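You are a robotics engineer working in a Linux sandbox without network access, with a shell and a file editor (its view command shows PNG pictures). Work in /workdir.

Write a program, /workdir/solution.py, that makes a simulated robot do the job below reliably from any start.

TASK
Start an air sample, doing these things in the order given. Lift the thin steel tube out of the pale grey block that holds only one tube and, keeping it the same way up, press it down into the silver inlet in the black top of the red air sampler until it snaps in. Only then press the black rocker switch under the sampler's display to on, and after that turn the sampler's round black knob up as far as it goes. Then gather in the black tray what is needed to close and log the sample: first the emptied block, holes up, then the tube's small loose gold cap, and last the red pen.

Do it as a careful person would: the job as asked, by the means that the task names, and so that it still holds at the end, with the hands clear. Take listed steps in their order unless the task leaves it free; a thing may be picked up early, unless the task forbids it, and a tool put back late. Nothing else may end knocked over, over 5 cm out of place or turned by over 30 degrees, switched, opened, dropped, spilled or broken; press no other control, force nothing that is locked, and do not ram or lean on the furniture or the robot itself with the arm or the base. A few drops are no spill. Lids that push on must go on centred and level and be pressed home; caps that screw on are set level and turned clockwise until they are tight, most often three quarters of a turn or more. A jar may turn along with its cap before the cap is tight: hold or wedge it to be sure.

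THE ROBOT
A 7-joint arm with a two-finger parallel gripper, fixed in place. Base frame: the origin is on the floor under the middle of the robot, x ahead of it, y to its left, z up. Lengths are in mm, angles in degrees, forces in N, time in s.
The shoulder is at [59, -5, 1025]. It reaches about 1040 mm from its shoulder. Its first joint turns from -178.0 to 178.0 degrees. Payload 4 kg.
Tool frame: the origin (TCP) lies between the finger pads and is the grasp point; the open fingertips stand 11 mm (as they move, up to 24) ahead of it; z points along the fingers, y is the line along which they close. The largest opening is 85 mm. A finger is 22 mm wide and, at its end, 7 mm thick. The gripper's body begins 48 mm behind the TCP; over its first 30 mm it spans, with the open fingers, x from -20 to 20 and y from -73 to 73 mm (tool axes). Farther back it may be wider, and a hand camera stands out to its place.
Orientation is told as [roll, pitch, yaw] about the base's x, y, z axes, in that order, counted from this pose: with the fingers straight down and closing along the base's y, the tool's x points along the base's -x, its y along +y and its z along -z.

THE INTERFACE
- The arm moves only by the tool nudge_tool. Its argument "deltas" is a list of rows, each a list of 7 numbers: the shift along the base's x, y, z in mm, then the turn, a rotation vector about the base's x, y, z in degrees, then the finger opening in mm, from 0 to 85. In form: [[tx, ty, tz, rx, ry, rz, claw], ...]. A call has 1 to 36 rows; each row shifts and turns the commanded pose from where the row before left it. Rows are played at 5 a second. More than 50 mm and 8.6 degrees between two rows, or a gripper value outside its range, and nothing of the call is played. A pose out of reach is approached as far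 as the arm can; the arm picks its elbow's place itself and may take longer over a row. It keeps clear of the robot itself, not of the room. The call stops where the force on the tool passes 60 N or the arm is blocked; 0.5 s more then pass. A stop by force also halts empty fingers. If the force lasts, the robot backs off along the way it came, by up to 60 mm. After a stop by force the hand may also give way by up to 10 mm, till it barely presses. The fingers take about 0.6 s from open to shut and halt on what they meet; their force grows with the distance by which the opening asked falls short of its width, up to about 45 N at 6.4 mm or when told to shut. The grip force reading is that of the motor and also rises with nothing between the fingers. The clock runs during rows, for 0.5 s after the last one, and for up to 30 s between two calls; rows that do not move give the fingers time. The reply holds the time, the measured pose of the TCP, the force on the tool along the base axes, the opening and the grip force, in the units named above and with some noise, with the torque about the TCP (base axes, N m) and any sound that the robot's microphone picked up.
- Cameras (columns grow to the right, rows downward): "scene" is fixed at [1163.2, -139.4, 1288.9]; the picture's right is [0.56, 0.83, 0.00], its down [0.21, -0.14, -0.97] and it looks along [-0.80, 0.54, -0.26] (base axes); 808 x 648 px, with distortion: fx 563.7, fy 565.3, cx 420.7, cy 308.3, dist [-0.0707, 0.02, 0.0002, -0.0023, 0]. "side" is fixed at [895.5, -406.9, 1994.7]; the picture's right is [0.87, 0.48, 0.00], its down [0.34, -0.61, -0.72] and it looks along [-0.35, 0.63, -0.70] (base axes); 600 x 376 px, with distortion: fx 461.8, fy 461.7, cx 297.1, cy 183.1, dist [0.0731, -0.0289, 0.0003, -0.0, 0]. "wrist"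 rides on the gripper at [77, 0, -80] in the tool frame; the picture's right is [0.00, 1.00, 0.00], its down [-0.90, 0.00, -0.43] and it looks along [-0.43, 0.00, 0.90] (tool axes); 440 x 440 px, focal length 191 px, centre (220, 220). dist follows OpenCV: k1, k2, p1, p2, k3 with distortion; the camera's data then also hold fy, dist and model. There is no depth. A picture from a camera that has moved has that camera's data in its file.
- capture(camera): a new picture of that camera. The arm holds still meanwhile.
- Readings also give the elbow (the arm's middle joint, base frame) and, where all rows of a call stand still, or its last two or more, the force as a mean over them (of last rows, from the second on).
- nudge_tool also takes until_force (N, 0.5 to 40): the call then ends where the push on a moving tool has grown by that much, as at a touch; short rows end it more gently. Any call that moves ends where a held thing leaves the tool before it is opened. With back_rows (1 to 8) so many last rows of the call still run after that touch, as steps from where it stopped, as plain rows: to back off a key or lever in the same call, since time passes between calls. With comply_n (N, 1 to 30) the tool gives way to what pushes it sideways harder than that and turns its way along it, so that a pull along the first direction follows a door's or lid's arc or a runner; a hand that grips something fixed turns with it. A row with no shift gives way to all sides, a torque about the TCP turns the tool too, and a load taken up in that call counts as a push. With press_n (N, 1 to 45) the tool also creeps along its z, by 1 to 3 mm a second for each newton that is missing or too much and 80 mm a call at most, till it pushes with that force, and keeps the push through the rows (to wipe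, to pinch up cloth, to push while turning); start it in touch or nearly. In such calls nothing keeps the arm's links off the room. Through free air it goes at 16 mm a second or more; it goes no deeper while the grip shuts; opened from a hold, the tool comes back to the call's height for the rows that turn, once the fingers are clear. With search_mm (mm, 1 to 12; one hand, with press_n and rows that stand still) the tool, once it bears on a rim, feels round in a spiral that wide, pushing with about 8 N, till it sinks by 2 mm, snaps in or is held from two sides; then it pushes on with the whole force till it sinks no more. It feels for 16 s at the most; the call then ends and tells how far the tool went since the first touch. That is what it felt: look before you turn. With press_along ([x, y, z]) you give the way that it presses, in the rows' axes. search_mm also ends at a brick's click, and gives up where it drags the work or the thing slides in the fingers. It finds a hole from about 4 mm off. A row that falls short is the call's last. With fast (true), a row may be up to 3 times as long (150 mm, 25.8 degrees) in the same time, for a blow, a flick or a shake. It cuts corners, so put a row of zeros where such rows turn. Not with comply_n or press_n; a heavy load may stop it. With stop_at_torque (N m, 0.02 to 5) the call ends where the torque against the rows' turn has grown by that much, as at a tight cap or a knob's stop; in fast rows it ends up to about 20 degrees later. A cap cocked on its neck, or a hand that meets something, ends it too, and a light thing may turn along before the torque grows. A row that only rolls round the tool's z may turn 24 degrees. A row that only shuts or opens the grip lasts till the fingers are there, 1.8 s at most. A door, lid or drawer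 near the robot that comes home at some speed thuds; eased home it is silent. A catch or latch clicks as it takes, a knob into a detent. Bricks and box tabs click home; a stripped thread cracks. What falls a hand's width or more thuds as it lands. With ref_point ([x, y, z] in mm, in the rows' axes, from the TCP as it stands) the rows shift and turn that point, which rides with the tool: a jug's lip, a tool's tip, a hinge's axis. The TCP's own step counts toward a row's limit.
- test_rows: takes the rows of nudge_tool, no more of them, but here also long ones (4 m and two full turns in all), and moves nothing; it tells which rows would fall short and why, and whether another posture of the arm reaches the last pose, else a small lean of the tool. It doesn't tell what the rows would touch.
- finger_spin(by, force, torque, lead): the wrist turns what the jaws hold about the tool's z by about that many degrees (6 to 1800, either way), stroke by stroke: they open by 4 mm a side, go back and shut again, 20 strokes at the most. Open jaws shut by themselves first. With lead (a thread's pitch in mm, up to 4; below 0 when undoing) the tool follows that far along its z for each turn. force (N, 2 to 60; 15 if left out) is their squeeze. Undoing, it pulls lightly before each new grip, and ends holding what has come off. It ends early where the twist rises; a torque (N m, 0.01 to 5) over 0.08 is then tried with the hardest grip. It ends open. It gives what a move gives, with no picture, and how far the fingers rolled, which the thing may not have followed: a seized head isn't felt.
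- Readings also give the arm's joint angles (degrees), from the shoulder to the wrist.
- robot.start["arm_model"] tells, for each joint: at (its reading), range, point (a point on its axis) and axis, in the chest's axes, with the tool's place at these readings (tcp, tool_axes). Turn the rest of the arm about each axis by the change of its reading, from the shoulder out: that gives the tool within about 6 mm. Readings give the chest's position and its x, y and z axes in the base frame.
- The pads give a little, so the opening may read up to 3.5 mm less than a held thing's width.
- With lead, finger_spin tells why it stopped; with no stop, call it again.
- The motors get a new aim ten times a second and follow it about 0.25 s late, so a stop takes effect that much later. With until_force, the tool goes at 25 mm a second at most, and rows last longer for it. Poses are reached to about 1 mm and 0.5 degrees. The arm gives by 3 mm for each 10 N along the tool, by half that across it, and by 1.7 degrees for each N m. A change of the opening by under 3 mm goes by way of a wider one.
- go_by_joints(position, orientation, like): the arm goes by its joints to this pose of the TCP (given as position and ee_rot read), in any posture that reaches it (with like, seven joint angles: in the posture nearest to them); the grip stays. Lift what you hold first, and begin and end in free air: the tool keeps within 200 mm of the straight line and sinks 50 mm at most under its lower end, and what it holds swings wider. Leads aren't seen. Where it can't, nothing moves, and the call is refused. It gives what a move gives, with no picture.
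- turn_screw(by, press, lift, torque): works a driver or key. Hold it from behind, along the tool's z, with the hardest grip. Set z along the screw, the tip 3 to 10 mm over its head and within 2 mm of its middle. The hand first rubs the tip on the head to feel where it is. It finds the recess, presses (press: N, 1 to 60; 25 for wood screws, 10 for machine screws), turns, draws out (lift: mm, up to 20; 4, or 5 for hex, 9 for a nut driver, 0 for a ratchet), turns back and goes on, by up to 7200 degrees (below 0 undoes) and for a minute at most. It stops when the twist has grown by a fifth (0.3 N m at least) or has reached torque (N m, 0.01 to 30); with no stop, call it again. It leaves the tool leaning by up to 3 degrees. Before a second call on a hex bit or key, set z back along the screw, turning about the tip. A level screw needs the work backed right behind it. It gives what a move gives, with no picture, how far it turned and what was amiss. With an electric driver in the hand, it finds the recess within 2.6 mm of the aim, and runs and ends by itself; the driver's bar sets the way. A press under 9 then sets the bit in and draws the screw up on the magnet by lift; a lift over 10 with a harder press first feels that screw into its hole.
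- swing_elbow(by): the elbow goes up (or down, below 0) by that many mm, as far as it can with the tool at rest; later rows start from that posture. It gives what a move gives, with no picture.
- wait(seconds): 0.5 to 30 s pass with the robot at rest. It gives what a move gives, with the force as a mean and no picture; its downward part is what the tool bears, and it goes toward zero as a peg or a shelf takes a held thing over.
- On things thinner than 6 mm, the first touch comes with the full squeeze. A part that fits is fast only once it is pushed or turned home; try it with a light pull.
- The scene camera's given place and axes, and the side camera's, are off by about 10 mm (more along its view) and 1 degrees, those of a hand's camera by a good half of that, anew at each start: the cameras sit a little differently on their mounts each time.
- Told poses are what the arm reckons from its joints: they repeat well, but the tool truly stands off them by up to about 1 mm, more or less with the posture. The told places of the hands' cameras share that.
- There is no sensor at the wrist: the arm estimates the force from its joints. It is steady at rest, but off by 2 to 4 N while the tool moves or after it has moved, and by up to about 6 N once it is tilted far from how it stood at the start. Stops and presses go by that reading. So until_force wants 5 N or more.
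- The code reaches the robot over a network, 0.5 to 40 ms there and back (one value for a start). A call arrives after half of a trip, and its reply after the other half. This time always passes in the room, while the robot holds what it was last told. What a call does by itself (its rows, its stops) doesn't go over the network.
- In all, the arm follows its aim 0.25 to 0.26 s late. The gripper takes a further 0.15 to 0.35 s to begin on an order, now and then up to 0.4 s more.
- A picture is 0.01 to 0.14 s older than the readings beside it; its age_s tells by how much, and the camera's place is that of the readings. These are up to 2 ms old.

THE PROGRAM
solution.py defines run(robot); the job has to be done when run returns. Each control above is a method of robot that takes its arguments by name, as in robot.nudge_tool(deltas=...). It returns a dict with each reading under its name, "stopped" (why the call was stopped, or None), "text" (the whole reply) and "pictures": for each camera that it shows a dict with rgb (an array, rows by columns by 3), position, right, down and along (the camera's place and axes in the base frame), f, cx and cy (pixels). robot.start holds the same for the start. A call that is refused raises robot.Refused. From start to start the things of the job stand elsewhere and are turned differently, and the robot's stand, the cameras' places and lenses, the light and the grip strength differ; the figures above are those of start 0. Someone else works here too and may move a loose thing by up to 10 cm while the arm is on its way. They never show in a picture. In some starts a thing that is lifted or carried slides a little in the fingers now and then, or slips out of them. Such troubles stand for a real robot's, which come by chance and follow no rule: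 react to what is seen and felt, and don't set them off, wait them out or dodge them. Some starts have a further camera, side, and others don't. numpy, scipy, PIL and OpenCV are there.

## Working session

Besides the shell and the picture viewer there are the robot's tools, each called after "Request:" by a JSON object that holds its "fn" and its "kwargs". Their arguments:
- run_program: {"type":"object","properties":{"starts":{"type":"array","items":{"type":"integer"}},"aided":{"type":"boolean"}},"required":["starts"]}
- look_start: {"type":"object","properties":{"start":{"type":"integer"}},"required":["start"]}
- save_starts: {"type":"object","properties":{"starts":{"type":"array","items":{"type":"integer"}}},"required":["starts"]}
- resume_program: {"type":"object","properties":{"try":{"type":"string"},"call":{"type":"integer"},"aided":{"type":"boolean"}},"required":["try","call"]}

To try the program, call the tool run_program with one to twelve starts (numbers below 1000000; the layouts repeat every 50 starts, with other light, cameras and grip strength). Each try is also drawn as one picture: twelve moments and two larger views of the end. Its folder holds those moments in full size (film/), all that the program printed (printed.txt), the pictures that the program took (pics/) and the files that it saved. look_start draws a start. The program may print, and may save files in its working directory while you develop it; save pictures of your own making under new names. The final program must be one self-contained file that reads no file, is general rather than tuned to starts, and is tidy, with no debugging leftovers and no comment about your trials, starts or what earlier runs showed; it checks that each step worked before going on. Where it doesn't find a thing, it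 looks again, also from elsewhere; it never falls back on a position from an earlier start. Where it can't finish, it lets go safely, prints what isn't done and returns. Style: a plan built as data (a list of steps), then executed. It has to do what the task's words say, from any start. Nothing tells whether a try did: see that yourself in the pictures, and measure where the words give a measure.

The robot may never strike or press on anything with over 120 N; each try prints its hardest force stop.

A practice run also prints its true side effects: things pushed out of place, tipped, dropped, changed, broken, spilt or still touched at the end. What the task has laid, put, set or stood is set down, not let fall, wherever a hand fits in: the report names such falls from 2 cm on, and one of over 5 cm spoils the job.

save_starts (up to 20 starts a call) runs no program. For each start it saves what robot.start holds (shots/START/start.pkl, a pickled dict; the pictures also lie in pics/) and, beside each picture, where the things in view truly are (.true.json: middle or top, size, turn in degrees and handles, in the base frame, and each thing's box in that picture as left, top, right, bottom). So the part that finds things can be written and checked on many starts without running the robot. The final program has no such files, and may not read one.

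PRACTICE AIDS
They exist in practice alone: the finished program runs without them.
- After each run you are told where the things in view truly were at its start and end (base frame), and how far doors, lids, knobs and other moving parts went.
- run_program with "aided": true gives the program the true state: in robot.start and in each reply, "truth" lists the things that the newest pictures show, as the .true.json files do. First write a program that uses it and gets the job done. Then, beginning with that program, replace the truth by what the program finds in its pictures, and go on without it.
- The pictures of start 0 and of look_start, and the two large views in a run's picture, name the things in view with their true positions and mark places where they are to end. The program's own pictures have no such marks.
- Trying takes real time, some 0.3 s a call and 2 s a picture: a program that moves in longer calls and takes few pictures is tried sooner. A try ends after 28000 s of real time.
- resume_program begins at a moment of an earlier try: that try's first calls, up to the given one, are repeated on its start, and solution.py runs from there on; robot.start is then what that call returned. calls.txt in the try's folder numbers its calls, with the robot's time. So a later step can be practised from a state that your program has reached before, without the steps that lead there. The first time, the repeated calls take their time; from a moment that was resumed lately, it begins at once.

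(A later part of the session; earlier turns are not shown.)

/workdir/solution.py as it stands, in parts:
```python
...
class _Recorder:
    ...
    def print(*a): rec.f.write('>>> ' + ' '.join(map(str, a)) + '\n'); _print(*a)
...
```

```bash
cd /workdir; sed -n '/== press the tube/,/== turn the knob/p' runs/054_start241/trace.txt | cut -c1-210; sed -n '/== put the pen/,/== make sure that the tube has/p' runs/054_start240/trace.txt | grep -v go_by | cut -c1-200
```

```text
== press the tube into the inlet
39 nudge 15 t=63.1 p=[453.2, 555.3, 1261.4] F=[-2.3, 0.0, -1.9] T=[0.16, -0.15, -0.09] w=39.5 q=[63, 24, 39, 64, -62, 67, 63]  
41 picture 6
42 go_by 0 t=65.7 p=[441.1, 444.5, 1631.7] F=[-0.1, 1.9, -0.9] T=[0.05, 0.03, 0.04] w=39.5 q=[52, 8, 33, 52, -77, 55, 53]  
43 go_by 0 t=67.8 p=[435.0, 520.4, 1471.1] F=[-2.2, 0.5, -0.8] T=[-0.04, -0.12, -0.09] w=39.5 q=[60, 12, 28, 55, -48, 55, 27]  
44 go_by 0 t=70.0 p=[420.3, 551.0, 1344.9] F=[-0.9, -0.4, -0.4] T=[-0.07, -0.1, 0.02] w=39.5 q=[65, 15, 19, 58, -19, 56, 0]  
45 go_by 0 t=72.3 p=[407.8, 564.9, 1273.7] F=[-2.8, 2.3, 0.1] T=[-0.25, -0.21, -0.32] w=39.5 q=[69, 19, 7, 60, 13, 56, -28]  
46 go_by 0 t=74.4 p=[388.1, 596.9, 1260.5] F=[-1.7, -0.7, -1.6] T=[0.08, -0.22, 0.09] w=39.5 q=[76, 22, 0, 64, 42, 56, -55]  
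48 picture 7
49 go_by 0 t=78.0 p=[267.6, 704.4, 1216.5] F=[-1.7, 1.0, -2.8] T=[0.11, -0.36, -0.17] w=39.5 q=[74, 23, -7, 74, 30, 29, -39]  
50 go_by 0 t=80.1 p=[167.2, 752.6, 1225.7] F=[-0.2, -1.3, -2.3] T=[0.45, -0.05, 0.08] w=39.5 q=[74, 24, -9, 83, 15, 1, -24]  
51 go_by 0 t=82.1 p=[130.6, 753.5, 1260.9] F=[-2.5, 1.5, -4.1] T=[0.52, -0.02, -0.24] w=39.5 q=[73, 24, -14, 93, -2, -26, -5]  
52 go_by 0 t=84.2 p=[160.8, 710.5, 1287.7] F=[-0.5, 1.4, -0.3] T=[-0.06, 0.11, 0.02] w=39.5 q=[72, 25, -20, 103, -15, -53, 11]  
53 go_by 0 t=86.3 p=[221.6, 621.9, 1292.9] F=[1.2, 2.7, -3.0] T=[0.33, -0.22, 0.08] w=39.5 q=[72, 26, -24, 113, -30, -80, 27]  
54 go_by 0 t=88.3 p=[267.6, 493.4, 1292.2] F=[-2.2, 0.2, -1.9] T=[0.1, 0.02, -0.15] w=39.5 q=[72, 26, -27, 123, -44, -107, 42]  
55 go_by 0 t=90.5 p=[107.9, 540.5, 953.9] F=[0.3, 1.1, -0.8] T=[-0.05, 0.03, 0.13] w=39.5 q=[85, 40, -31, 133, -53, -78, 21]  
56 nudge 2 t=91.5 p=[108.3, 540.8, 954.6] F=[0.6, 1.3, -1.0] T=[-0.06, 0.05, 0.15] w=39.5 q=[85, 40, -31, 133, -53, -78, 22]  
-- tube_way (70, -20, 0, 0.5, 0)
58 picture 8
59 nudge 21 t=97.4 p=[156.5, 629.1, 924.5] F=[-2.5, 3.7, -2.6] T=[0.04, -0.17, -0.45] w=39.5 q=[79, 47, -25, 120, -43, -68, 26]  
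60 nudge 2 t=98.7 p=[156.6, 629.2, 924.6] F=[-1.6, 4.2, -1.8] T=[-0.04, -0.14, -0.39] w=5.9 q=[79, 47, -25, 120, -43, -69, 26]  
61 nudge 5 t=100.2 p=[156.3, 629.2, 970.3] F=[-0.8, 0.5, -5.1] T=[0.42, -0.42, 0.08] w=5.9 q=[77, 40, -28, 119, -47, -64, 32]  
62 nudge 20 t=104.9 p=[463.7, 643.2, 1292.7] F=[-1.4, 0.8, 0.0] T=[-0.21, 0.06, -0.06] w=5.9 q=[34, 26, -39, 71, -129, -22, 143]  
63 nudge 2 t=105.8 p=[463.5, 643.2, 1287.8] F=[-2.0, 0.5, -0.6] T=[-0.09, -0.05, -0.17] w=5.9 q=[35, 26, -39, 72, -128, -22, 142]  
64 nudge 30 t=111.2 p=[463.2, 643.7, 1262.6] F=[-3.6, 2.8, -0.6] T=[-0.05, -0.2, -0.47] w=5.9 q=[38, 25, -33, 76, -126, -17, 137]  stopped in row 25: the force on the tool changed by as much as was asked; the c
65 nudge 2 t=112.1 p=[462.6, 640.6, 1273.5] F=[-1.6, 0.6, -1.0] T=[-0.04, -0.01, -0.1] w=5.9 q=[36, 26, -36, 74, -128, -20, 140]  
66 nudge 21 t=115.5 p=[461.8, 640.5, 1263.3] F=[-1.3, 1.6, -0.1] T=[-0.09, -0.03, -0.16] w=5.9 q=[37, 25, -33, 76, -125, -17, 136] ['heard: snap'] stopped in row 14: the force on the tool changed by as much as 
67 nudge 2 t=116.6 p=[461.8, 640.5, 1263.1] F=[-1.0, 1.1, -2.6] T=[0.13, -0.12, -0.08] w=19.9 q=[37, 25, -33, 76, -125, -17, 136]  
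68 nudge 8 t=118.7 p=[404.8, 551.0, 1282.3] F=[-0.7, 0.3, -0.2] T=[-0.05, 0.03, 0.02] w=19.9 q=[20, 11, -45, 92, -134, -13, 140]  
70 picture 9
   sampler=[466.2, 648.7, 845.2, 35.9, -0.0, 0.0] tray=[472.7, 248.0, 852.0, 135.5, 0.0, 0.0] block=[200.3, 640.8, 852.0, 9.0, 0.0, 0.0] cap=[225.2, 480.4, 852.0, -0.0, 0.0, 0.0] pen=[223.9, 323.5, 852.0, 112.6
== press the switch to on
71 go_by 0 t=121.3 p=[401.9, 479.5, 1227.5] F=[-2.7, 2.1, -1.5] T=[0.02, -0.18, -0.28] w=19.9 q=[3, 4, -56, 105, -138, -10, 138]  
72 go_by 0 t=124.4 p=[404.8, 513.5, 1477.5] F=[-1.3, 1.2, -1.3] T=[0.09, 0.03, -0.06] w=19.9 q=[2, 3, -47, 90, -120, 19, 92]  
73 go_by 0 t=127.4 p=[304.2, 485.9, 1612.5] F=[-1.7, -0.2, -1.1] T=[0.05, 0.1, -0.02] w=19.9 q=[-4, 2, -44, 76, -101, 49, 46]  
74 go_by 0 t=130.4 p=[210.6, 432.4, 1597.3] F=[-1.7, 3.1, 0.6] T=[-0.18, -0.04, 0.12] w=19.9 q=[-9, 1, -39, 61, -83, 78, -1]  
75 go_by 0 t=132.7 p=[429.4, 420.0, 1507.4] F=[-0.9, 1.9, -1.6] T=[0.04, -0.04, 0.01] w=19.9 q=[-6, 5, -35, 62, -53, 57, 17]  
76 go_by 0 t=134.9 p=[600.9, 330.7, 1475.6] F=[-0.9, 3.4, -1.4] T=[-0.12, -0.08, -0.27] w=19.9 q=[-1, 8, -29, 64, -22, 35, 35]  
77 go_by 0 t=137.2 p=[692.5, 259.5, 1514.2] F=[-1.7, 0.1, -1.5] T=[-0.06, -0.02, -0.01] w=19.9 q=[4, 11, -22, 66, 6, 14, 55]  
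78 go_by 0 t=139.4 p=[704.2, 279.5, 1561.4] F=[-1.8, 3.5, -4.5] T=[0.31, -0.42, -0.45] w=19.9 q=[8, 14, -17, 68, 37, -8, 72]  
79 go_by 0 t=141.6 p=[659.7, 374.3, 1529.4] F=[-3.7, 1.9, -3.1] T=[0.16, -0.18, -0.47] w=19.9 q=[11, 17, -13, 70, 66, -29, 91]  
80 go_by 0 t=143.8 p=[582.8, 450.6, 1384.3] F=[-2.5, 3.3, -2.6] T=[0.21, -0.1, -0.42] w=19.9 q=[15, 20, -8, 72, 97, -50, 109]  
81 go_by 0 t=145.8 p=[528.8, 480.5, 1056.2] F=[0.7, 0.6, 0.6] T=[-0.15, 0.07, 0.23] w=19.9 q=[15, 48, -9, 74, 107, -73, 128]  
82 go_by 0 t=147.6 p=[547.1, 435.0, 1063.6] F=[-2.0, 2.1, -1.9] T=[0.17, -0.04, 0.02] w=19.9 q=[17, 53, -1, 49, 121, -92, 122]  
83 nudge 2 t=148.9 p=[547.0, 435.0, 1063.9] F=[-0.9, 1.3, -1.6] T=[0.17, 0.03, 0.07] w=0.0 q=[17, 53, -1, 49, 121, -92, 122]  
-- rocker_way (-75, 30, 80)
85 picture 10
>>> press the switch to on: the sampler is not where it was
86 go_by 0 t=151.6 p=[495.0, 449.1, 1210.9] F=[-2.1, 0.8, -2.3] T=[0.07, -0.09, 0.0] w=0.0 q=[23, 36, 0, 48, 127, -91, 126]  
87 go_by 0 t=153.1 p=[414.2, 438.0, 1352.1] F=[-2.1, -0.3, -2.1] T=[0.15, -0.14, -0.14] w=0.0 q=[28, 20, 1, 46, 133, -90, 130]  
88 go_by 0 t=155.3 p=[463.4, 475.9, 1540.3] F=[-3.0, 3.2, -1.9] T=[0.15, -0.03, -0.41] w=0.0 q=[23, 18, 0, 48, 104, -66, 129]  
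89 go_by 0 t=157.5 p=[551.2, 386.2, 1700.4] F=[-1.2, 0.6, -3.1] T=[0.26, -0.02, -0.09] w=0.0 q=[17, 17, -3, 50, 75, -42, 127]  
90 go_by 0 t=159.6 p=[654.6, 236.7, 1738.1] F=[-2.2, 1.2, -2.0] T=[0.1, 0.08, -0.22] w=0.0 q=[14, 15, -3, 52, 45, -18, 125]  
91 go_by 0 t=161.8 p=[723.6, 134.3, 1652.2] F=[0.0, 2.2, -2.2] T=[0.12, -0.24, -0.14] w=0.0 q=[9, 13, -4, 54, 14, 6, 124]  
92 go_by 0 t=164.0 p=[719.2, 140.5, 1530.5] F=[-0.5, 2.1, -0.7] T=[-0.1, -0.02, -0.28] w=0.0 q=[0, 11, -10, 56, -12, 30, 120]  
93 go_by 0 t=166.2 p=[631.6, 228.3, 1471.6] F=[-2.6, 1.9, -2.5] T=[0.01, -0.28, -0.3] w=0.0 q=[-3, 10, -10, 57, -43, 54, 120]  
94 go_by 0 t=168.4 p=[480.5, 300.9, 1515.8] F=[-1.4, 0.3, -1.9] T=[0.17, -0.1, -0.1] w=0.0 q=[-7, 8, -10, 59, -73, 79, 118]  
95 go_by 0 t=169.9 p=[514.9, 340.7, 1347.9] F=[-1.9, 1.4, -2.1] T=[0.23, -0.11, -0.11] w=0.0 q=[2, 15, -6, 75, -71, 76, 112]  
96 go_by 0 t=171.3 p=[479.5, 377.0, 1171.9] F=[-1.6, 0.7, -0.4] T=[0.07, -0.11, -0.05] w=0.0 q=[11, 21, -2, 90, -69, 72, 106]  
98 picture 11
99 go_by 0 t=174.2 p=[553.0, 292.8, 1453.5] F=[-0.6, 0.2, -3.6] T=[0.33, -0.15, 0.03] w=0.0 q=[6, 8, 3, 66, -66, 66, 87]  
100 go_by 0 t=176.2 p=[573.1, 410.6, 1466.6] F=[-0.8, 2.0, -2.0] T=[0.17, -0.05, -0.25] w=0.0 q=[18, 11, -4, 70, -72, 40, 84]  
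101 go_by 0 t=178.3 p=[559.8, 509.7, 1445.0] F=[-1.7, 1.6, -2.1] T=[0.13, -0.15, -0.12] w=0.0 q=[30, 14, -11, 74, -76, 15, 80]  
102 go_by 0 t=180.2 p=[511.1, 582.9, 1388.5] F=[0.2, 2.8, -1.2] T=[-0.02, -0.06, -0.09] w=0.0 q=[42, 17, -17, 78, -82, -10, 78]  
103 go_by 0 t=182.2 p=[428.5, 619.4, 1306.1] F=[-2.0, 2.4, -1.1] T=[-0.06, -0.07, -0.3] w=0.0 q=[53, 20, -26, 81, -88, -37, 76]  
104 go_by 0 t=184.2 p=[322.5, 605.9, 1224.7] F=[-1.7, 0.0, -1.8] T=[0.1, -0.26, -0.04] w=0.0 q=[65, 23, -32, 85, -93, -62, 73]  
105 go_by 0 t=186.2 p=[215.9, 542.3, 1171.8] F=[-1.4, 0.2, -1.8] T=[-0.04, -0.15, 0.06] w=0.0 q=[76, 27, -42, 89, -97, -88, 70]  
107 picture 12
108 go_by 0 t=189.7 p=[284.5, 650.1, 1190.5] F=[-2.3, 1.5, -3.6] T=[0.02, -0.44, -0.35] w=0.0 q=[67, 29, -36, 81, -94, -62, 50]  
109 go_by 0 t=191.8 p=[361.4, 719.3, 1252.4] F=[-2.6, 1.5, -3.7] T=[0.13, -0.34, -0.37] w=0.0 q=[58, 30, -30, 74, -90, -34, 30]  
110 go_by 0 t=193.8 p=[430.8, 738.6, 1328.9] F=[-1.5, 0.9, -0.5] T=[-0.05, -0.01, -0.1] w=0.0 q=[50, 31, -24, 66, -88, -7, 12]  
111 go_by 0 t=195.8 p=[478.1, 709.6, 1392.5] F=[-1.3, -0.4, -3.1] T=[0.28, 0.05, 0.09] w=0.0 q=[40, 33, -20, 58, -82, 19, -9]  
112 go_by 0 t=197.9 p=[497.6, 644.0, 1417.8] F=[-1.9, 1.4, -3.2] T=[0.45, 0.04, -0.14] w=0.0 q=[32, 34, -13, 50, -79, 47, -28]  
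113 go_by 0 t=200.0 p=[499.4, 547.4, 1401.3] F=[-0.9, 1.2, -0.5] T=[0.1, 0.06, 0.08] w=0.0 q=[24, 36, -6, 43, -77, 74, -48]  
114 go_by 0 t=202.1 p=[488.9, 419.1, 1356.7] F=[-2.6, 1.5, -0.6] T=[0.06, -0.12, -0.07] w=0.0 q=[14, 37, -2, 35, -72, 100, -67]  
115 go_by 0 t=203.5 p=[544.5, 426.0, 1069.8] F=[-1.0, 0.1, -2.1] T=[0.28, -0.01, 0.09] w=0.0 q=[17, 51, 1, 52, -61, 93, -57]  
116 nudge 2 t=204.4 p=[544.4, 426.0, 1071.0] F=[-0.6, 0.0, -2.1] T=[0.3, 0.02, 0.07] w=0.0 q=[17, 51, 1, 52, -60, 93, -57]  
-- rocker_way (-75, 30, 80)
118 picture 13
119 nudge 22 t=210.4 p=[493.4, 514.7, 1038.1] F=[-0.5, 0.9, -1.4] T=[0.01, -0.06, 0.14] w=0.0 q=[26, 51, -1, 59, -62, 82, -55]  
120 nudge 11 t=213.1 p=[484.8, 525.9, 1038.2] F=[-1.3, 0.0, -1.8] T=[0.31, -0.1, -0.05] w=0.0 q=[27, 50, -1, 60, -62, 80, -56]  
121 nudge 1 t=214.6 p=[484.7, 527.2, 1038.0] F=[0.0, -0.7, -1.3] T=[0.14, -0.17, -0.14] w=0.0 q=[27, 50, -1, 60, -62, 80, -56]  
122 nudge 1 t=216.0 p=[483.9, 528.7, 1038.6] F=[-2.8, -1.1, -2.2] T=[0.25, -0.09, -0.23] w=0.0 q=[27, 50, -1, 60, -62, 80, -56] ['heard: click'] 
123 nudge 11 t=218.9 p=[545.1, 424.6, 1072.0] F=[-0.4, 0.8, -2.1] T=[0.21, 0.0, 0.14] w=0.0 q=[16, 51, -1, 52, -59, 92, -57]  
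   tray=[472.7, 248.0, 852.0, 135.5, 0.0, 0.0] block=[200.3, 640.8, 852.0, 9.0, 0.0, 0.0] cap=[225.2, 480.4, 852.0, -0.0, 0.0, 0.0] pen=[223.9, 323.5, 852.0, 112.6, 0.0, 0.0] sampler=[465.5, 642.3, 852.0, 35.7,
== turn the knob up
== put the pen in the tray
147 nudge 12 t=280.3 p=[349.0, 374.2, 982.1] F=[-1.2, -0.6, 0.3] T=[0.07, -0.15, 0.01] w=26.9 q=[59, 25, 10, 86, -5, 69, 0]  
148 nudge 2 t=281.6 p=[348.8, 374.1, 983.2] F=[-1.0, 0.4, -0.7] T=[-0.11, -0.14, 0.03] w=31.6 q=[59, 25, 10, 86, -5, 69, 0]  
-- gather_way ('pen', Grip(side=180, tilt=0, lean=0, skew=0, spot=14, opening=32), (0, -38, 0), 0, 0, 44)
150 picture 20
151 nudge 22 t=287.7 p=[347.1, 371.6, 876.7] F=[-0.8, -0.5, -0.9] T=[-0.03, -0.07, 0.18] w=31.6 q=[59, 32, 10, 97, -7, 52, 2]  
153 picture 21
>>> put the pen in the tray: the pen is not where it was
154 nudge 6 t=290.5 p=[347.1, 372.1, 947.8] F=[-0.8, -1.1, -1.3] T=[0.19, -0.05, 0.06] w=31.6 q=[59, 27, 10, 91, -5, 63, 0]  
158 picture 22
163 picture 23
166 nudge 2 t=314.6 p=[332.2, 354.8, 983.4] F=[0.2, -0.1, -0.1] T=[-0.09, -0.05, 0.03] w=31.6 q=[52, 22, 0, 91, 0, 67, -15]  
-- gather_way ('pen', Grip(side=0, tilt=0, lean=0, skew=0, spot=14, opening=32), (0, -38, 0), 180, 0, 44)
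168 picture 24
>>> put the pen in the tray: the pen is not where it was
172 picture 25
177 picture 26
180 nudge 2 t=341.5 p=[310.5, 337.3, 983.9] F=[-0.3, -0.1, -0.6] T=[-0.14, -0.11, 0.02] w=31.6 q=[52, 18, -1, 96, 1, 65, -16]  
-- gather_way ('pen', Grip(side=180, tilt=0, lean=0, skew=0, spot=14, opening=32), (0, -38, 0), 0, 0, 44)
182 picture 27
183 nudge 22 t=347.6 p=[308.5, 337.1, 877.5] F=[-0.5, 0.9, -2.5] T=[-0.33, -0.11, 0.04] w=31.6 q=[52, 27, -2, 106, 1, 47, -16]  
185 picture 28
186 nudge 2 t=350.2 p=[308.5, 337.2, 877.9] F=[-0.8, 0.4, -2.7] T=[-0.21, -0.07, -0.03] w=10.1 q=[52, 27, -2, 106, 1, 47, -15]  
187 nudge 3 t=351.3 p=[308.8, 336.9, 906.1] F=[-0.4, -0.4, -3.4] T=[0.03, -0.06, -0.09] w=10.1 q=[52, 24, -2, 104, 1, 52, -15]  
188 nudge 18 t=355.4 p=[608.7, 153.1, 951.3] F=[-1.0, 0.5, -2.8] T=[-0.12, 0.0, 0.1] w=10.1 q=[27, 40, 23, 68, -16, 75, -57]  
189 nudge 10 t=358.0 p=[608.9, 153.5, 905.5] F=[-0.6, 0.6, -2.1] T=[-0.11, -0.02, 0.12] w=10.1 q=[27, 43, 22, 72, -16, 68, -56]  
190 nudge 18 t=361.2 p=[608.8, 153.2, 881.2] F=[-0.2, -0.2, -0.9] T=[-0.03, 0.09, 0.09] w=10.1 q=[27, 44, 22, 74, -17, 65, -56]  stopped in row 14: the force on the tool changed by as much as was aske
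191 nudge 2 t=362.3 p=[608.8, 153.2, 881.2] F=[0.0, -0.2, -1.1] T=[-0.02, 0.04, 0.09] w=24.4 q=[27, 44, 22, 74, -17, 65, -56]  
192 nudge 8 t=364.4 p=[609.5, 152.4, 991.8] F=[-0.9, -0.6, -3.0] T=[-0.13, -0.09, -0.02] w=24.4 q=[26, 39, 23, 62, -15, 81, -59]  
194 picture 29
   sampler=[437.1, 643.9, 853.1, 13.1, 0.0, 0.0] tray=[575.1, 135.8, 852.0, 127.3, 0.0, 0.0] block=[549.6, 116.7, 856.0, 127.7, 0.0, 0.0] cap=[521.1, 207.3, 856.0, 368.4, 0.0, 0.0] pen=[617.1, 141.3, 
== make sure that the tube has stayed seated
```

```bash
cd /workdir; ./build.sh final; rm -rf dev/parts_v50; cp -r parts dev/parts_v50; cp solution.py dev/solution_final_v50.py; cat parts/00_head.py parts/20_cam.py parts/40_room.py
```

```text
1777 solution.py
"""Start an air sample, then gather the block, the cap and the pen in the tray.

Lengths are in mm, angles in degrees, forces in N. Poses are given in the base frame.
Everything is found with the wrist camera, whose mount is calibrated at the beginning of the job.
"""
import functools
import itertools
import re
from collections import namedtuple

import cv2
import numpy as np
from scipy.ndimage import map_coordinates
from scipy.optimize import least_squares
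from scipy.spatial.transform import Rotation


class Trouble(Exception):
    """A step did not go as it should."""


class NoWay(Trouble):
    """The arm can't get at a thing."""


# ---------------------------------------------------------------- the hand and its camera

CAMERA_AT = np.array([77.0, 0.0, -80.0])
CAMERA_AXES = turn(Y, -25.5) @ turn(Z, 90)


def finger_parts(opening):
    """Convex pieces that hold the fingers and their links, each as the corners of its two faces in the tool frame."""
    tip, inner = fingertip(opening), opening / 2
    knuckle = (62 + opening / 12, -64 - opening / 4)
    profiles = [(11, [(inner, tip), (inner + 7.5, tip), (inner + 14, tip - 32), (inner + 14, tip - 38), (inner, tip - 38)]),
                (15, [(inner, tip - 38), (inner + 14, tip - 38), (inner + 30, tip - 46), knuckle, (42, -100), (20, -100)]),
                (20, [(inner, tip - 52), (inner + 15, tip - 52), (24, -85), (5, -85)])]
    return [np.array([[[x, side * y, z] for y, z in profile] for x in (-half, half)]) for half, profile in profiles for side in (-1, 1)]


def corners_of(box):
    return np.array(list(itertools.product(*np.transpose(box))), float)


def sample(image, pixels):
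    return map_coordinates(image, [pixels[..., 1] - 0.5, pixels[..., 0] - 0.5], order=1, mode="nearest")


class View:
    """A picture of the wrist camera, with the camera's place corrected by the mount's error."""

    def __init__(self, picture, opening, mount):
        self.colour = cv2.GaussianBlur(picture["rgb"].astype(np.float32), (0, 0), 0.7)
        self.grey = self.colour.mean(2)
        red, green, blue = np.moveaxis(self.colour, 2, 0)
        self.redness = red - np.maximum(green, blue)
        self.goldness = np.minimum(red, green) - blue
        self.focal, self.centre = picture["f"], np.array([picture["cx"], picture["cy"]])
        told = np.column_stack([picture["right"], picture["down"], picture["along"]])
        self.told_eye, self.told_axes = np.array(picture["position"], float), Rotation.from_matrix(told).as_matrix()
        self.tool_axes = self.told_axes @ CAMERA_AXES.T
        self.tcp = self.told_eye - self.tool_axes @ CAMERA_AT
        self.opening = opening
        self.remount(mount)
        self.mask_hand()

    def remount(self, mount):
        self.eye = self.told_eye + self.told_axes @ mount[:3]
        self.axes = self.told_axes @ Rotation.from_rotvec(mount[3:6], degrees=True).as_matrix()

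    def from_tool(self, points):
        return points @ self.tool_axes.T + self.tcp

    def project(self, points):
        seen = (points - self.eye) @ self.axes
        return seen[..., :2] / np.maximum(seen[..., 2:], 1.0) * self.focal + self.centre

    def rays(self, pixels):
        plane = (np.asarray(pixels, float) - self.centre) / self.focal
        return unit(np.concatenate([plane, np.ones_like(plane[..., :1])], -1)) @ self.axes.T

    def mask_hand(self):
        """Mark the pixels that the hand does not hide as free."""
        hidden = np.zeros(self.grey.shape, np.uint8)
        for points in [*finger_parts(self.opening), corners_of([[-30, -45, -110], [24, 45, -50]])]:
            pixels = self.project(self.from_tool(points.reshape(-1, 3)))
            cv2.fillConvexPoly(hidden, cv2.convexHull(np.clip(pixels, -5000, 5000).astype(np.int32)), 1)
        hidden[[0, -1]] = hidden[:, [0, -1]] = 1
        self.free = 1 - cv2.dilate(hidden, np.ones((3, 3), np.uint8)).astype(np.float32)

    def shows(self, pixels):
        return sample(self.free, pixels) > 0.99

    def across(self, edges):
        """Pixels of edge samples, and the directions in the picture from their dark to their bright side."""
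        pixels = self.project(edges[..., 0, :])
        along = self.project(edges[..., 0, :] + 0.2 * edges[..., 1, :]) - pixels
        normal = along[..., ::-1] * [1, -1] / (np.linalg.norm(along, axis=-1, keepdims=True) + 1e-9)
        bright = self.project(edges[..., 0, :] + 0.2 * edges[..., 2, :]) - pixels
        return pixels, normal * np.sign(np.sum(bright * normal, -1, keepdims=True))

    def trace(self, image, edges, reach):
        """The steepest rise of the image within reach pixels of each edge sample: place, direction, height."""
        pixels, normal = self.across(edges)
        offsets = np.arange(-reach - 1, reach + 1.01, 0.25)
        profile = sample(image, pixels[:, None] + offsets[:, None] * normal[:, None])
        rise = profile[:, 4:] - profile[:, :-4]
        best = np.argmax(rise[:, 2:-2], 1) + 2
        before, peak, after = np.take_along_axis(rise, best[:, None] + [-2, 0, 2], 1).T
        shift = offsets[2:-2][best] + 0.5 * np.clip(0.5 * (before - after) / np.minimum(before - 2 * peak + after, -1e-6), -1, 1)
        return pixels + shift[:, None] * normal, normal, peak


def pad_edges(opening):
    """Edges of the pale strips on the sides of the finger pads, in the tool frame."""
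    near, far, tip = opening / 2 + 1.42, opening / 2 + 6.61, fingertip(opening) - 3.08
    strip = np.array([[11, near, tip], [11, far, tip], [11, far, tip - 33.93], [11, near, tip - 33.93]])
    return np.vstack([outline(strip * [1, side, 1], 3, margin=0.25) for side in (-1, 1)])


def pads_seen(view):
    edges = pad_edges(view.opening) @ view.tool_axes.T
    edges[:, 0] += view.tcp
    return edges


def shared_features(views):
    """Pairs of views with the pixels of the features that both show."""
    sift = cv2.SIFT_create(1500, contrastThreshold=0.01, enable_precise_upscale=True)
    found = []
    for view in views:
        mask = cv2.erode(view.free.astype(np.uint8), np.ones((13, 13), np.uint8))
        points, looks = sift.detectAndCompute((255 * (view.grey / 255) ** 0.6).astype(np.uint8), mask)
        if len(points) > 20:
            found.append((view, np.array([point.pt for point in points]) + 0.5, looks))
    for (a, pixels_a, looks_a), (b, pixels_b, looks_b) in itertools.combinations(found, 2):
        pairs = [(best.queryIdx, best.trainIdx) for best, second in cv2.BFMatcher().knnMatch(looks_a, looks_b, k=2)
                 if best.distance < 0.75 * second.distance]
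        if len(pairs) >= 8 and np.linalg.norm(a.eye - b.eye) > 30:
            first, second = np.transpose(pairs)
            yield a, b, pixels_a[first], pixels_b[second]


def ray_gap(a, b, pixels_a, pixels_b):
    """By how many pixels the two rays to each shared feature miss each other."""
    base, rays_a, rays_b = unit(b.eye - a.eye), a.rays(pixels_a), b.rays(pixels_b)
    plane_a, plane_b = np.cross(base, rays_a), np.cross(base, rays_b)
    return a.focal * np.sum(plane_a * rays_b, 1) / np.sqrt(np.sum(plane_a ** 2 + plane_b ** 2, 1))


def calibrate(views):
    """The mount's error (shift and turn in camera axes), from the pads and from features seen twice."""
    def remount(mount):
        for view in views:
            view.remount(mount)

    steps = np.arange(-18.0, 18.1)
    shifts = np.array(list(itertools.product(steps, steps, steps)))
    remount(np.zeros(6))
    edges = pads_seen(views[0])
    normal = views[0].across(edges)[1]
    down, right = np.gradient(cv2.GaussianBlur(np.mean([np.log(view.grey + 10) for view in views], 0), (0, 0), 1.0))
    column, row = np.moveaxis(views[0].project(edges[:, 0] - (shifts @ views[0].told_axes.T)[:, None]).astype(int), -1, 0)
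    rise = right[row, column] * normal[:, 0] + down[row, column] * normal[:, 1]
    mount = np.r_[shifts[np.argmax(np.clip(rise, -0.05, 0.12).mean(1))], 0, 0, 0]
    remount(mount)
    for view in views:
        view.mask_hand()
    features = list(shared_features(views))
    for reach, slack in ((2.5, 8), (1.5, 2), (1.5, 1)):
        remount(mount)
        pads = [(view, pads_seen(view), *view.trace(view.grey, pads_seen(view), reach)) for view in views]
        fits = [np.abs(ray_gap(*pair)) < slack for pair in features]

        def errors(guess):
            remount(guess)
            return np.concatenate(
                [np.sum((view.project(edges[:, 0]) - pixels) * normal, 1)[peak > 2] for view, edges, pixels, normal, peak in pads]
                + [ray_gap(*pair)[fit] for pair, fit in zip(features, fits)] + [guess[3:] * 0.3])

        mount = least_squares(errors, mount, loss="cauchy", f_scale=slack / 4).x
    remount(mount)
    return mount


# ---------------------------------------------------------------- keeping clear

SHOULDER = np.array([60.0, 0.0, 1025.0])
UPPER_ARM, FOREARM, HAND = 420.8, 314.3, 309.4
LEGS, FOOT_RADIUS = (80, 200, 320), 90.0

# part: (the thing it belongs to, upright prisms as (x, y, half x, half y, corner radius, bottom, top) in its frame)
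SOLIDS = {
    "stand": ("robot", [(60, 0, 60, 60, 60, 700, 1075), (-58, 160, 30, 30, 30, 700, 1500), (-13, 177, 55, 95, 20, 1495, 1570)]),
    "body": ("sampler", [(0, 0, 99.2, 70.5, 24, 98, SAMPLER_HEIGHT)]),
    "knob": ("sampler", [(40, -78, 17, 9, 0, 157, 191)]),
    "rocker": ("sampler", [(-50, -76, 12, 8, 0, 154, 194)]),
    "legs": ("sampler", [(*heading(leg)[:2] * radius, 12, 12, 12, 82 - radius, 106 - radius) for leg in LEGS for radius in (90, 68, 46)]),
    "seated tube": ("sampler", [(0, 0, 6, 6, 6, SAMPLER_HEIGHT, INLET[2] + TUBE_LENGTH)]),
    "tube": ("block", [(HOLES[0], 0, 6, 6, 6, 6, 101)]),
    "standing tube": ("standing tube", [(0, 0, 6, 6, 6, 0, 95)]),
    "lying tube": ("lying tube", [(0, 0, 48, 5, 0, 0, 10)]),
    "block": ("block", [(0, 0, 65, 21, 0, 0, 30)]),
    "tipped block": ("tipped block", [(0, 0, 65, 15, 0, 0, 42)]),
    "upturned block": ("upturned block", [(0, 0, 65, 21, 0, 0, 30)]),
    "cap": ("cap", [(0, 0, 6.5, 6.5, 6.5, 0, 12)]),
    "pen": ("pen", [(21.6, 0, 71, 6, 0, 0, 10)]),
    "tray": ("tray", [(0, side * 90, 128, 3, 0, 0, 50) for side in (-1, 1)] + [(side * 125, 0, 3, 93, 0, 0, 50) for side in (-1, 1)]),
}
# Above each height over the bench, how far from the robot the room is taken to be free; the last three hold only
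# once the sampler has been found.
HEADROOM = [(0, 470), (380, 790), (0, 630), (70, 680), (110, 745)]
# How far to each side of the line from the robot to a thing the bench is taken to be free of other tall things.
ELBOW_ROOM = {"sampler": 300, "tray": 190, "cap": 160, "pen": 160, **dict.fromkeys(BLOCKS, 260), **dict.fromkeys(STRAY_TUBES, 200)}

# A piece of a planned path: tool poses, the fingers' opening, the least clearance, the parts that may be
# touched, and points (tool frame) of what is held.
Stretch = namedtuple("Stretch", "poses opening margin touching load", defaults=(2.0, (), ()))
TRANSIT = 18.0


def box_points(box, spacing):
    """Points along the twelve edges of a box."""
    lines = [np.linspace(low, high, int(abs(high - low) / spacing) + 2) for low, high in np.transpose(box)]
    points = np.array(list(itertools.product(*lines)))
    return points[(np.isclose(points, box[0]) | np.isclose(points, box[1])).sum(1) >= 2]


def box_of(name):
    x, y, half_x, half_y, _, bottom, top = SOLIDS[name][1][0]
    return np.array([[x - half_x, y - half_y, bottom], [x + half_x, y + half_y, top]])


@functools.lru_cache(maxsize=None)
def hand_spheres(opening):
    """Spheres (x, y, z, radius) in the tool frame that stand for the hand, from the fingertips to the wrist."""
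    faces = [face for part in finger_parts(opening)[:4] for face in (*part, part.mean(0))]
    fingers = [[*point, 0] for face in faces for point in outline(face, 10, 0)[:, 0]]
    fittings = [[[-53, -16, -126], [-30, 16, -88]], [[62, -15, -122], [97, 15, -78]], [[30, -45, -170], [78, 45, -142]]]
    camera = [[*point, 3] for box in fittings for point in box_points(box, 22)]
    return np.unique(fingers + camera + [[0, 0, z, 42] for z in range(-105, -290, -23)] + [[0, 0, -HAND, 64]], axis=0)


def elbow_place(wrist, swivel):
    """Where the elbow is for a place of the wrist, swung by an angle from its highest place."""
    distance = np.linalg.norm(wrist - SHOULDER, axis=-1, keepdims=True)
    out = (wrist - SHOULDER) / distance
    along = (UPPER_ARM ** 2 - FOREARM ** 2 + distance ** 2) / (2 * distance)
    up = unit(Z - out * out[..., 2:])
    aside = up * np.cos(np.radians(swivel)) + np.cross(out, up) * np.sin(np.radians(swivel))
    return SHOULDER + out * along + aside * np.sqrt(np.maximum(UPPER_ARM ** 2 - along ** 2, 1))


def ease(tool):
    """How far within the arm's reach tool poses are: 0 at the limit, 1 with room to spare."""
    wrist = tool.backed(HAND).at
    distance = np.linalg.norm(wrist - SHOULDER, axis=-1)
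    straight = np.max([np.sum(unit(wrist - elbow_place(wrist, swivel)) * tool.axes[..., 2], -1) for swivel in (-35, 0, 35)], 0)
    bend = np.degrees(np.arccos(np.clip(straight, -1, 1)))
    return np.minimum(np.min([(726 - distance) / 80, (distance - 255) / 60, (113 - bend) / 25], 0), 1)


class Room:
    """The poses of the things as last seen and before they were moved, the parts known to be absent, and the free space."""

    def __init__(self, things=(), homes=(), absent=()):
        self.things, self.homes, self.absent = dict(things, robot=posed(0 * Z)), dict(homes), set(absent)

    def having(self, name, pose):
        """The room as it would be with a thing at another pose."""
        return Room({**self.things, name: pose}, self.homes, self.absent)

    def free_space(self, points):
        """How deep points lie in the space near the robot, on the way to a thing of the job or high above the bench."""
        xs, ys, heights = np.moveaxis(points - at_height(SHOULDER, BENCH), -1, 0)
        radii = np.hypot(xs, ys)
        depths = [np.minimum(heights - height, radius - radii) for height, radius in HEADROOM[:5 if "sampler" in self.things else 2]]
        for name, pose in [(name, poses[name]) for poses in (self.things, self.homes) for name in poses.keys() & ELBOW_ROOM]:
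            line = flat(pose[:3] - SHOULDER)
            along = unit(line)
            reached = np.clip(xs * along[0] + ys * along[1], 0, line @ along - ELBOW_ROOM[name] / 5)
            depths.append(ELBOW_ROOM[name] - np.hypot(xs - reached * along[0], ys - reached * along[1]))
        return np.minimum(np.max(depths, 0), heights)

    def clearance(self, points, radii, touching=()):
        """The least gap between spheres and the room, for each set of them."""
        gaps = self.free_space(points)
        for part, (owner, prisms) in SOLIDS.items():
            if owner not in self.things or part in touching or part in self.absent:
                continue
            inside = local(points, self.things[owner])
            reach = max(np.hypot(x, y) + np.hypot(half_x, half_y) for x, y, half_x, half_y, *_ in prisms) + 30 + radii
            near = (np.hypot(inside[..., 0], inside[..., 1]) < reach) & (inside[..., 2] < max(p[-1] for p in prisms) + 30 + radii)
            xs, ys, zs = inside[near].T
            for x, y, half_x, half_y, corner, bottom, top in prisms:
                dx, dy = np.abs(xs - x) - half_x + corner, np.abs(ys - y) - half_y + corner
                level = np.hypot(np.maximum(dx, 0), np.maximum(dy, 0)) + np.minimum(np.maximum(dx, dy), 0) - corner
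                upright = np.maximum(bottom - zs, zs - top)
                gap = np.hypot(np.maximum(level, 0), np.maximum(upright, 0)) + np.minimum(np.maximum(level, upright), 0)
                gaps[near] = np.minimum(gaps[near], gap)
        return (gaps - radii).min(-1)

    def hand_gaps(self, tool, stretch):
        spheres = hand_spheres(round(stretch.opening))
        if len(stretch.load):
            spheres = np.vstack([spheres, np.column_stack([stretch.load, np.zeros(len(stretch.load))])])
        return self.clearance(tool.carries(spheres[:, :3]), spheres[:, 3], stretch.touching)

    def admits(self, start, stretches):
        """A quick test of a path with the hand alone."""
        paths = []
        for stretch in stretches:
            paths.append(glide([start, *stretch.poses], 20, 8))
            start = stretch.poses[-1]
        return (all(ease(path).min() > 0 for path in paths)
                and all(roomy(self.hand_gaps(path, stretch), stretch.margin) for path, stretch in zip(paths, stretches)))


def roomy(gaps, margin):
    """Whether a path keeps its margin; it may begin and end closer to things, if it gets clear of them."""
    ramp = 1.5 * np.arange(len(gaps)) - 1
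    wanted = np.min([np.full(len(gaps), margin), gaps[0] + ramp, max(gaps[-1], min(margin, 6) + 1) + ramp[::-1]], 0)
    return bool(np.all(gaps >= wanted))
```

```bash
cd /workdir; cat parts/50_arm.py; awk 'length>140 {print FILENAME": "FNR}' solution.py; python - <<'E'
import ast,re,collections
src=open('/workdir/solution.py').read(); t=ast.parse(src)
defs=set()
for n in ast.walk(t):
    if isinstance(n,(ast.FunctionDef,ast.ClassDef)): defs.add(n.name)
for n in t.body:
    if isinstance(n,ast.Assign):
        for x in ast.walk(n):
            if isinstance(x,ast.Name) and isinstance(x.ctx,ast.Store): defs.add(x.id)
    if isinstance(n,(ast.Import,ast.ImportFrom)):
        for a in n.names: defs.add(a.asname or a.name)
print([d for d in defs if len(re.findall(r'\b'+re.escape(d)+r'\b',src))<2])
print(re.findall(r'.*\b(?:open\(|pickle|truth|TODO|debug|trial|start \d+|run \d+).*',src))
E
```

```text
# ---------------------------------------------------------------- the arm

class Chain:
    """The arm's kinematics, to rehearse moves before they are made."""

    def __init__(self, start):
        model, chest = start["arm_model"], np.array(start["chest position"])
        self.rest, self.limits = np.array(model["at"]), np.array(model["range"]) + [3, -3]
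        self.pivots, self.hinges = np.array(model["point"]) + chest, unit(model["axis"])
        self.tool = Tool(np.array(model["tcp"]) + chest, Rotation.from_matrix(np.transpose(model["tool_axes"])).as_matrix())
        self.cross = np.cross(np.eye(3), self.hinges[:, None])

    def forward(self, joints):
        """The tool's pose, and the joints' pivots and hinges, for one posture or a stack of them."""
        angles = np.radians(joints - self.rest)[..., None, None]
        steps = np.eye(3) + np.sin(angles) * self.cross + (1 - np.cos(angles)) * (self.cross @ self.cross)
        links = np.diff(np.vstack([self.pivots, self.tool.at]), axis=0)
        turned = np.stack(list(itertools.accumulate(np.moveaxis(steps, -3, 0), np.matmul)), -3)
        spans = (turned @ links[..., None])[..., 0]
        ends = self.pivots[0] + np.cumsum(spans, -2)
        return Tool(ends[..., -1, :], turned[..., -1, :, :] @ self.tool.axes), ends - spans, (turned @ self.hinges[..., None])[..., 0]

    def follow(self, joints, path, rounds=2):
        """The postures along a stack of tool poses, with the least joint motion, or None where the arm can't follow."""
        postures = []
        for at, axes in zip(*path):
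            before = joints
            for _ in range(rounds):
                tool, pivots, hinges = self.forward(joints)
                error = np.r_[(at - tool.at) / 1000, np.cross(tool.axes.T, axes.T).sum(0) / 2]
                jacobian = np.hstack([np.cross(hinges, tool.at - pivots) / 1000, hinges])
                joints = joints + np.degrees(jacobian @ np.linalg.solve(jacobian.T @ jacobian + 1e-5 * np.eye(6), error))
            beyond = np.maximum(self.limits[:, 0] - joints, joints - self.limits[:, 1])
            nearing = np.abs(joints - self.limits.mean(1)) > np.abs(before - self.limits.mean(1)) + 0.5
            if np.abs(error).max() > 0.004 or np.abs(joints - before).max() > 15 or np.any((beyond > 3) | (beyond > 0) & nearing):
                return None
            postures.append(joints)
        return np.array(postures)

    def postures(self, tool):
        """Postures that put the tool at a pose, those with a high elbow first."""
        def variants(axes):
            first, middle, last = Rotation.from_matrix(axes).as_euler("ZYZ", degrees=True)
            return wrap(np.array([[first, middle, last], [first + 180, -middle, last + 180]]))

        wrist = tool.backed(HAND).at
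        for swivel in (0, 20, -20, 40, -40):
            elbow = elbow_place(wrist, swivel)
            upper, fore = unit(elbow - SHOULDER), unit(wrist - elbow)
            hinge = unit(np.cross(upper, fore))
            shoulder = min(variants(np.column_stack([np.cross(hinge, upper), hinge, upper])), key=lambda angles: abs(angles[2]))
            wrists = variants(np.array([np.cross(hinge, fore), hinge, fore]) @ tool.axes @ turn(Z, 180))
            for angles in sorted(wrists, key=lambda angles: abs(angles[0]) + abs(angles[2])):
                guess = np.r_[shoulder * [1, 1, -1], np.degrees(np.arccos(upper @ fore)), angles * [-1, 1, -1]]
                found = self.follow(guess, Tool(tool.at[None], tool.axes[None]), 4)
                if found is not None and self.allows(found[0]):
                    yield found[0]

    def allows(self, joints):
        return np.all((joints > self.limits[:, 0]) & (joints < self.limits[:, 1]))

    def gaps(self, room, postures, stretch):
        """The clearance of the hand and of the links in each posture."""
        tool, pivots, _ = self.forward(postures)
        shares = np.linspace(0.45, 2, 12)[:, None]
        shoulder, elbow, wrist = (pivots[:, None, joint] for joint in (1, 3, 5))
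        links = shoulder + np.minimum(shares, 1) * (elbow - shoulder) + np.maximum(shares - 1, 0) * (wrist - elbow)
        return np.minimum(room.hand_gaps(tool, stretch), room.clearance(links, 55.0))

    def rehearse(self, room, joints, stretches):
        """The posture at the end of a path, or None if the arm can't follow it or comes too close to something."""
        for stretch in stretches:
            postures = self.follow(joints, glide([self.forward(joints)[0], *stretch.poses], 14, 4))
            if postures is None or not roomy(self.gaps(room, postures, stretch), stretch.margin):
                return None
            joints = postures[-1]
        return joints

    def route(self, room, start, goal, opening, random):
        """Postures through which the joints can go straight from one posture to another, or None."""
        stretch = Stretch((), opening)

        def clear(a, b):
            return roomy(self.gaps(room, np.linspace(a, b, int(np.abs((b - a) * [3, 3, 2, 2, 1, 1, 0.5]).max() / 4) + 2), stretch), TRANSIT)

        if clear(start, goal):
            return [goal]
        trees = [[[start]], [[goal]]]
        for side in [0, 1] * 70:
            branch = trees[side][random.integers(len(trees[side])) * random.integers(2)]
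            upright = [0, -18 * np.sign(branch[-1][1]), 0, -5, 0, 0, 0]
            via = branch[-1] + random.normal(upright, [12, 12, 8, 15, 15, 20, 10])
            if not (self.allows(via) and self.gaps(room, via[None], stretch)[0] > TRANSIT and clear(branch[-1], via)):
                continue
            trees[side].append(branch + [via])
            for other in trees[1 - side][:-4:-1]:
                if clear(via, other[-1]):
                    whole = branch + [via] + other[::-1]
                    return (whole[::-1] if side else whole)[1:]
        return None


class Arm:
    """The robot's arm, with the pose that it was last told and its last readings."""

    def __init__(self, robot, room):
        self.robot, self.room, self.chain = robot, room, Chain(robot.start)
        self.random = np.random.default_rng(0)
        self.opening, self.sounds = 85.0, []
        self.note(robot.start)
        self.told = self.tool

    def note(self, reply):
        self.tool = Tool(np.array(reply["position"], float),
                         Rotation.from_euler("xyz", reply["ee_rot"], degrees=True).as_matrix() @ FINGERS_DOWN)
        self.joints, self.width, self.stopped = np.array(reply["joint angles"], float), reply["width"], reply["stopped"]
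        for line in reply["text"].splitlines():
            if line.startswith("heard"):
                self.sounds += re.findall("snap|pop|click", line)

    def rows(self, poses, step, angle):
        path = glide([self.told, *poses], step, angle)
        shifts, spins = np.diff(path.at, axis=0), twist(path.axes[:-1], path.axes[1:])
        return np.column_stack([shifts, spins, np.full(len(shifts), self.opening)]).tolist()

    def move(self, *poses, step=35, angle=7, **limits):
        """Move through poses. With a limit on force, tell whether something held the hand up."""
        rows = self.rows(poses, step, angle)
        for first in range(0, len(rows), 36):
            self.note(self.robot.nudge_tool(deltas=rows[first:first + 36], **limits))
            if self.stopped:
                break
        short = np.linalg.norm(self.tool.at - poses[-1].at) > 12 or np.linalg.norm(twist(self.tool.axes, poses[-1].axes)) > 6
        self.told = self.tool if self.stopped or short else poses[-1]
        if limits and ("as was asked" in self.stopped if self.stopped else short):
            return True
        if self.stopped or short:
            raise Trouble(self.stopped or "the arm fell short of its goal")
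        return False

    def grip(self, opening):
        """Open or shut the fingers, and return the width at which they halt."""
        self.opening = float(opening)
        self.note(self.robot.nudge_tool(deltas=[[0, 0, 0, 0, 0, 0, self.opening]] * 2))
        if self.stopped:
            self.told = self.tool
        return self.width

    def can(self, stretches, joints=None):
        return self.chain.rehearse(self.room, self.joints if joints is None else joints, stretches) is not None

    def in_reach(self, poses):
        rows = self.rows(poses, 1000, 60)
        return len(rows) > 36 or "fall short" not in self.robot.test_rows(deltas=rows)["text"]

    def swing(self, route):
        """Go by the joints through postures, in pieces so short that the way between them is known."""
        for goal in route:
            pieces = int(np.abs(goal - self.joints)[:6].max() / 30) + 1
            for joints in np.linspace(self.joints, goal, pieces + 1)[1:]:
                tool = self.chain.forward(joints)[0]
                angles = Rotation.from_matrix(tool.axes @ FINGERS_DOWN).as_euler("xyz", degrees=True)
                try:
                    self.note(self.robot.go_by_joints(position=tool.at.tolist(), orientation=angles.tolist(), like=joints.tolist()))
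                except self.robot.Refused:
                    return False
                self.told = self.tool if self.stopped else tool
                if self.stopped:
                    raise Trouble(self.stopped)
                if np.abs(self.joints - joints).max() > 20:
                    return False
        return True

    def postures_for(self, room, start, stretches):
        """Postures with the tool at a pose, from which the arm can follow a path."""
        there = Stretch((), stretches[0].opening if stretches else self.opening)
        if room.admits(start, stretches) and room.hand_gaps(start, there) > 8:
            for joints in self.chain.postures(start):
                if self.chain.gaps(room, joints[None], there)[0] > 8 and self.chain.rehearse(room, joints, stretches) is not None:
                    yield joints

    def go(self, start, stretches=()):
        """Take the empty hand to a pose, in a posture from which it can follow a path. Tell whether it got there."""
        transit = Stretch([start], self.opening, TRANSIT)
        if self.room.admits(start, stretches) and self.can([transit, *stretches]) and self.in_reach([start]):
            self.move(start)
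            if self.can(stretches):
                return True
        for joints in itertools.islice(self.postures_for(self.room, start, stretches), 3):
            route = self.chain.route(self.room, self.joints, joints, self.opening, self.random)
            if route and self.swing(route) and self.can(stretches):
                return True
        return False


['run']
[]
```

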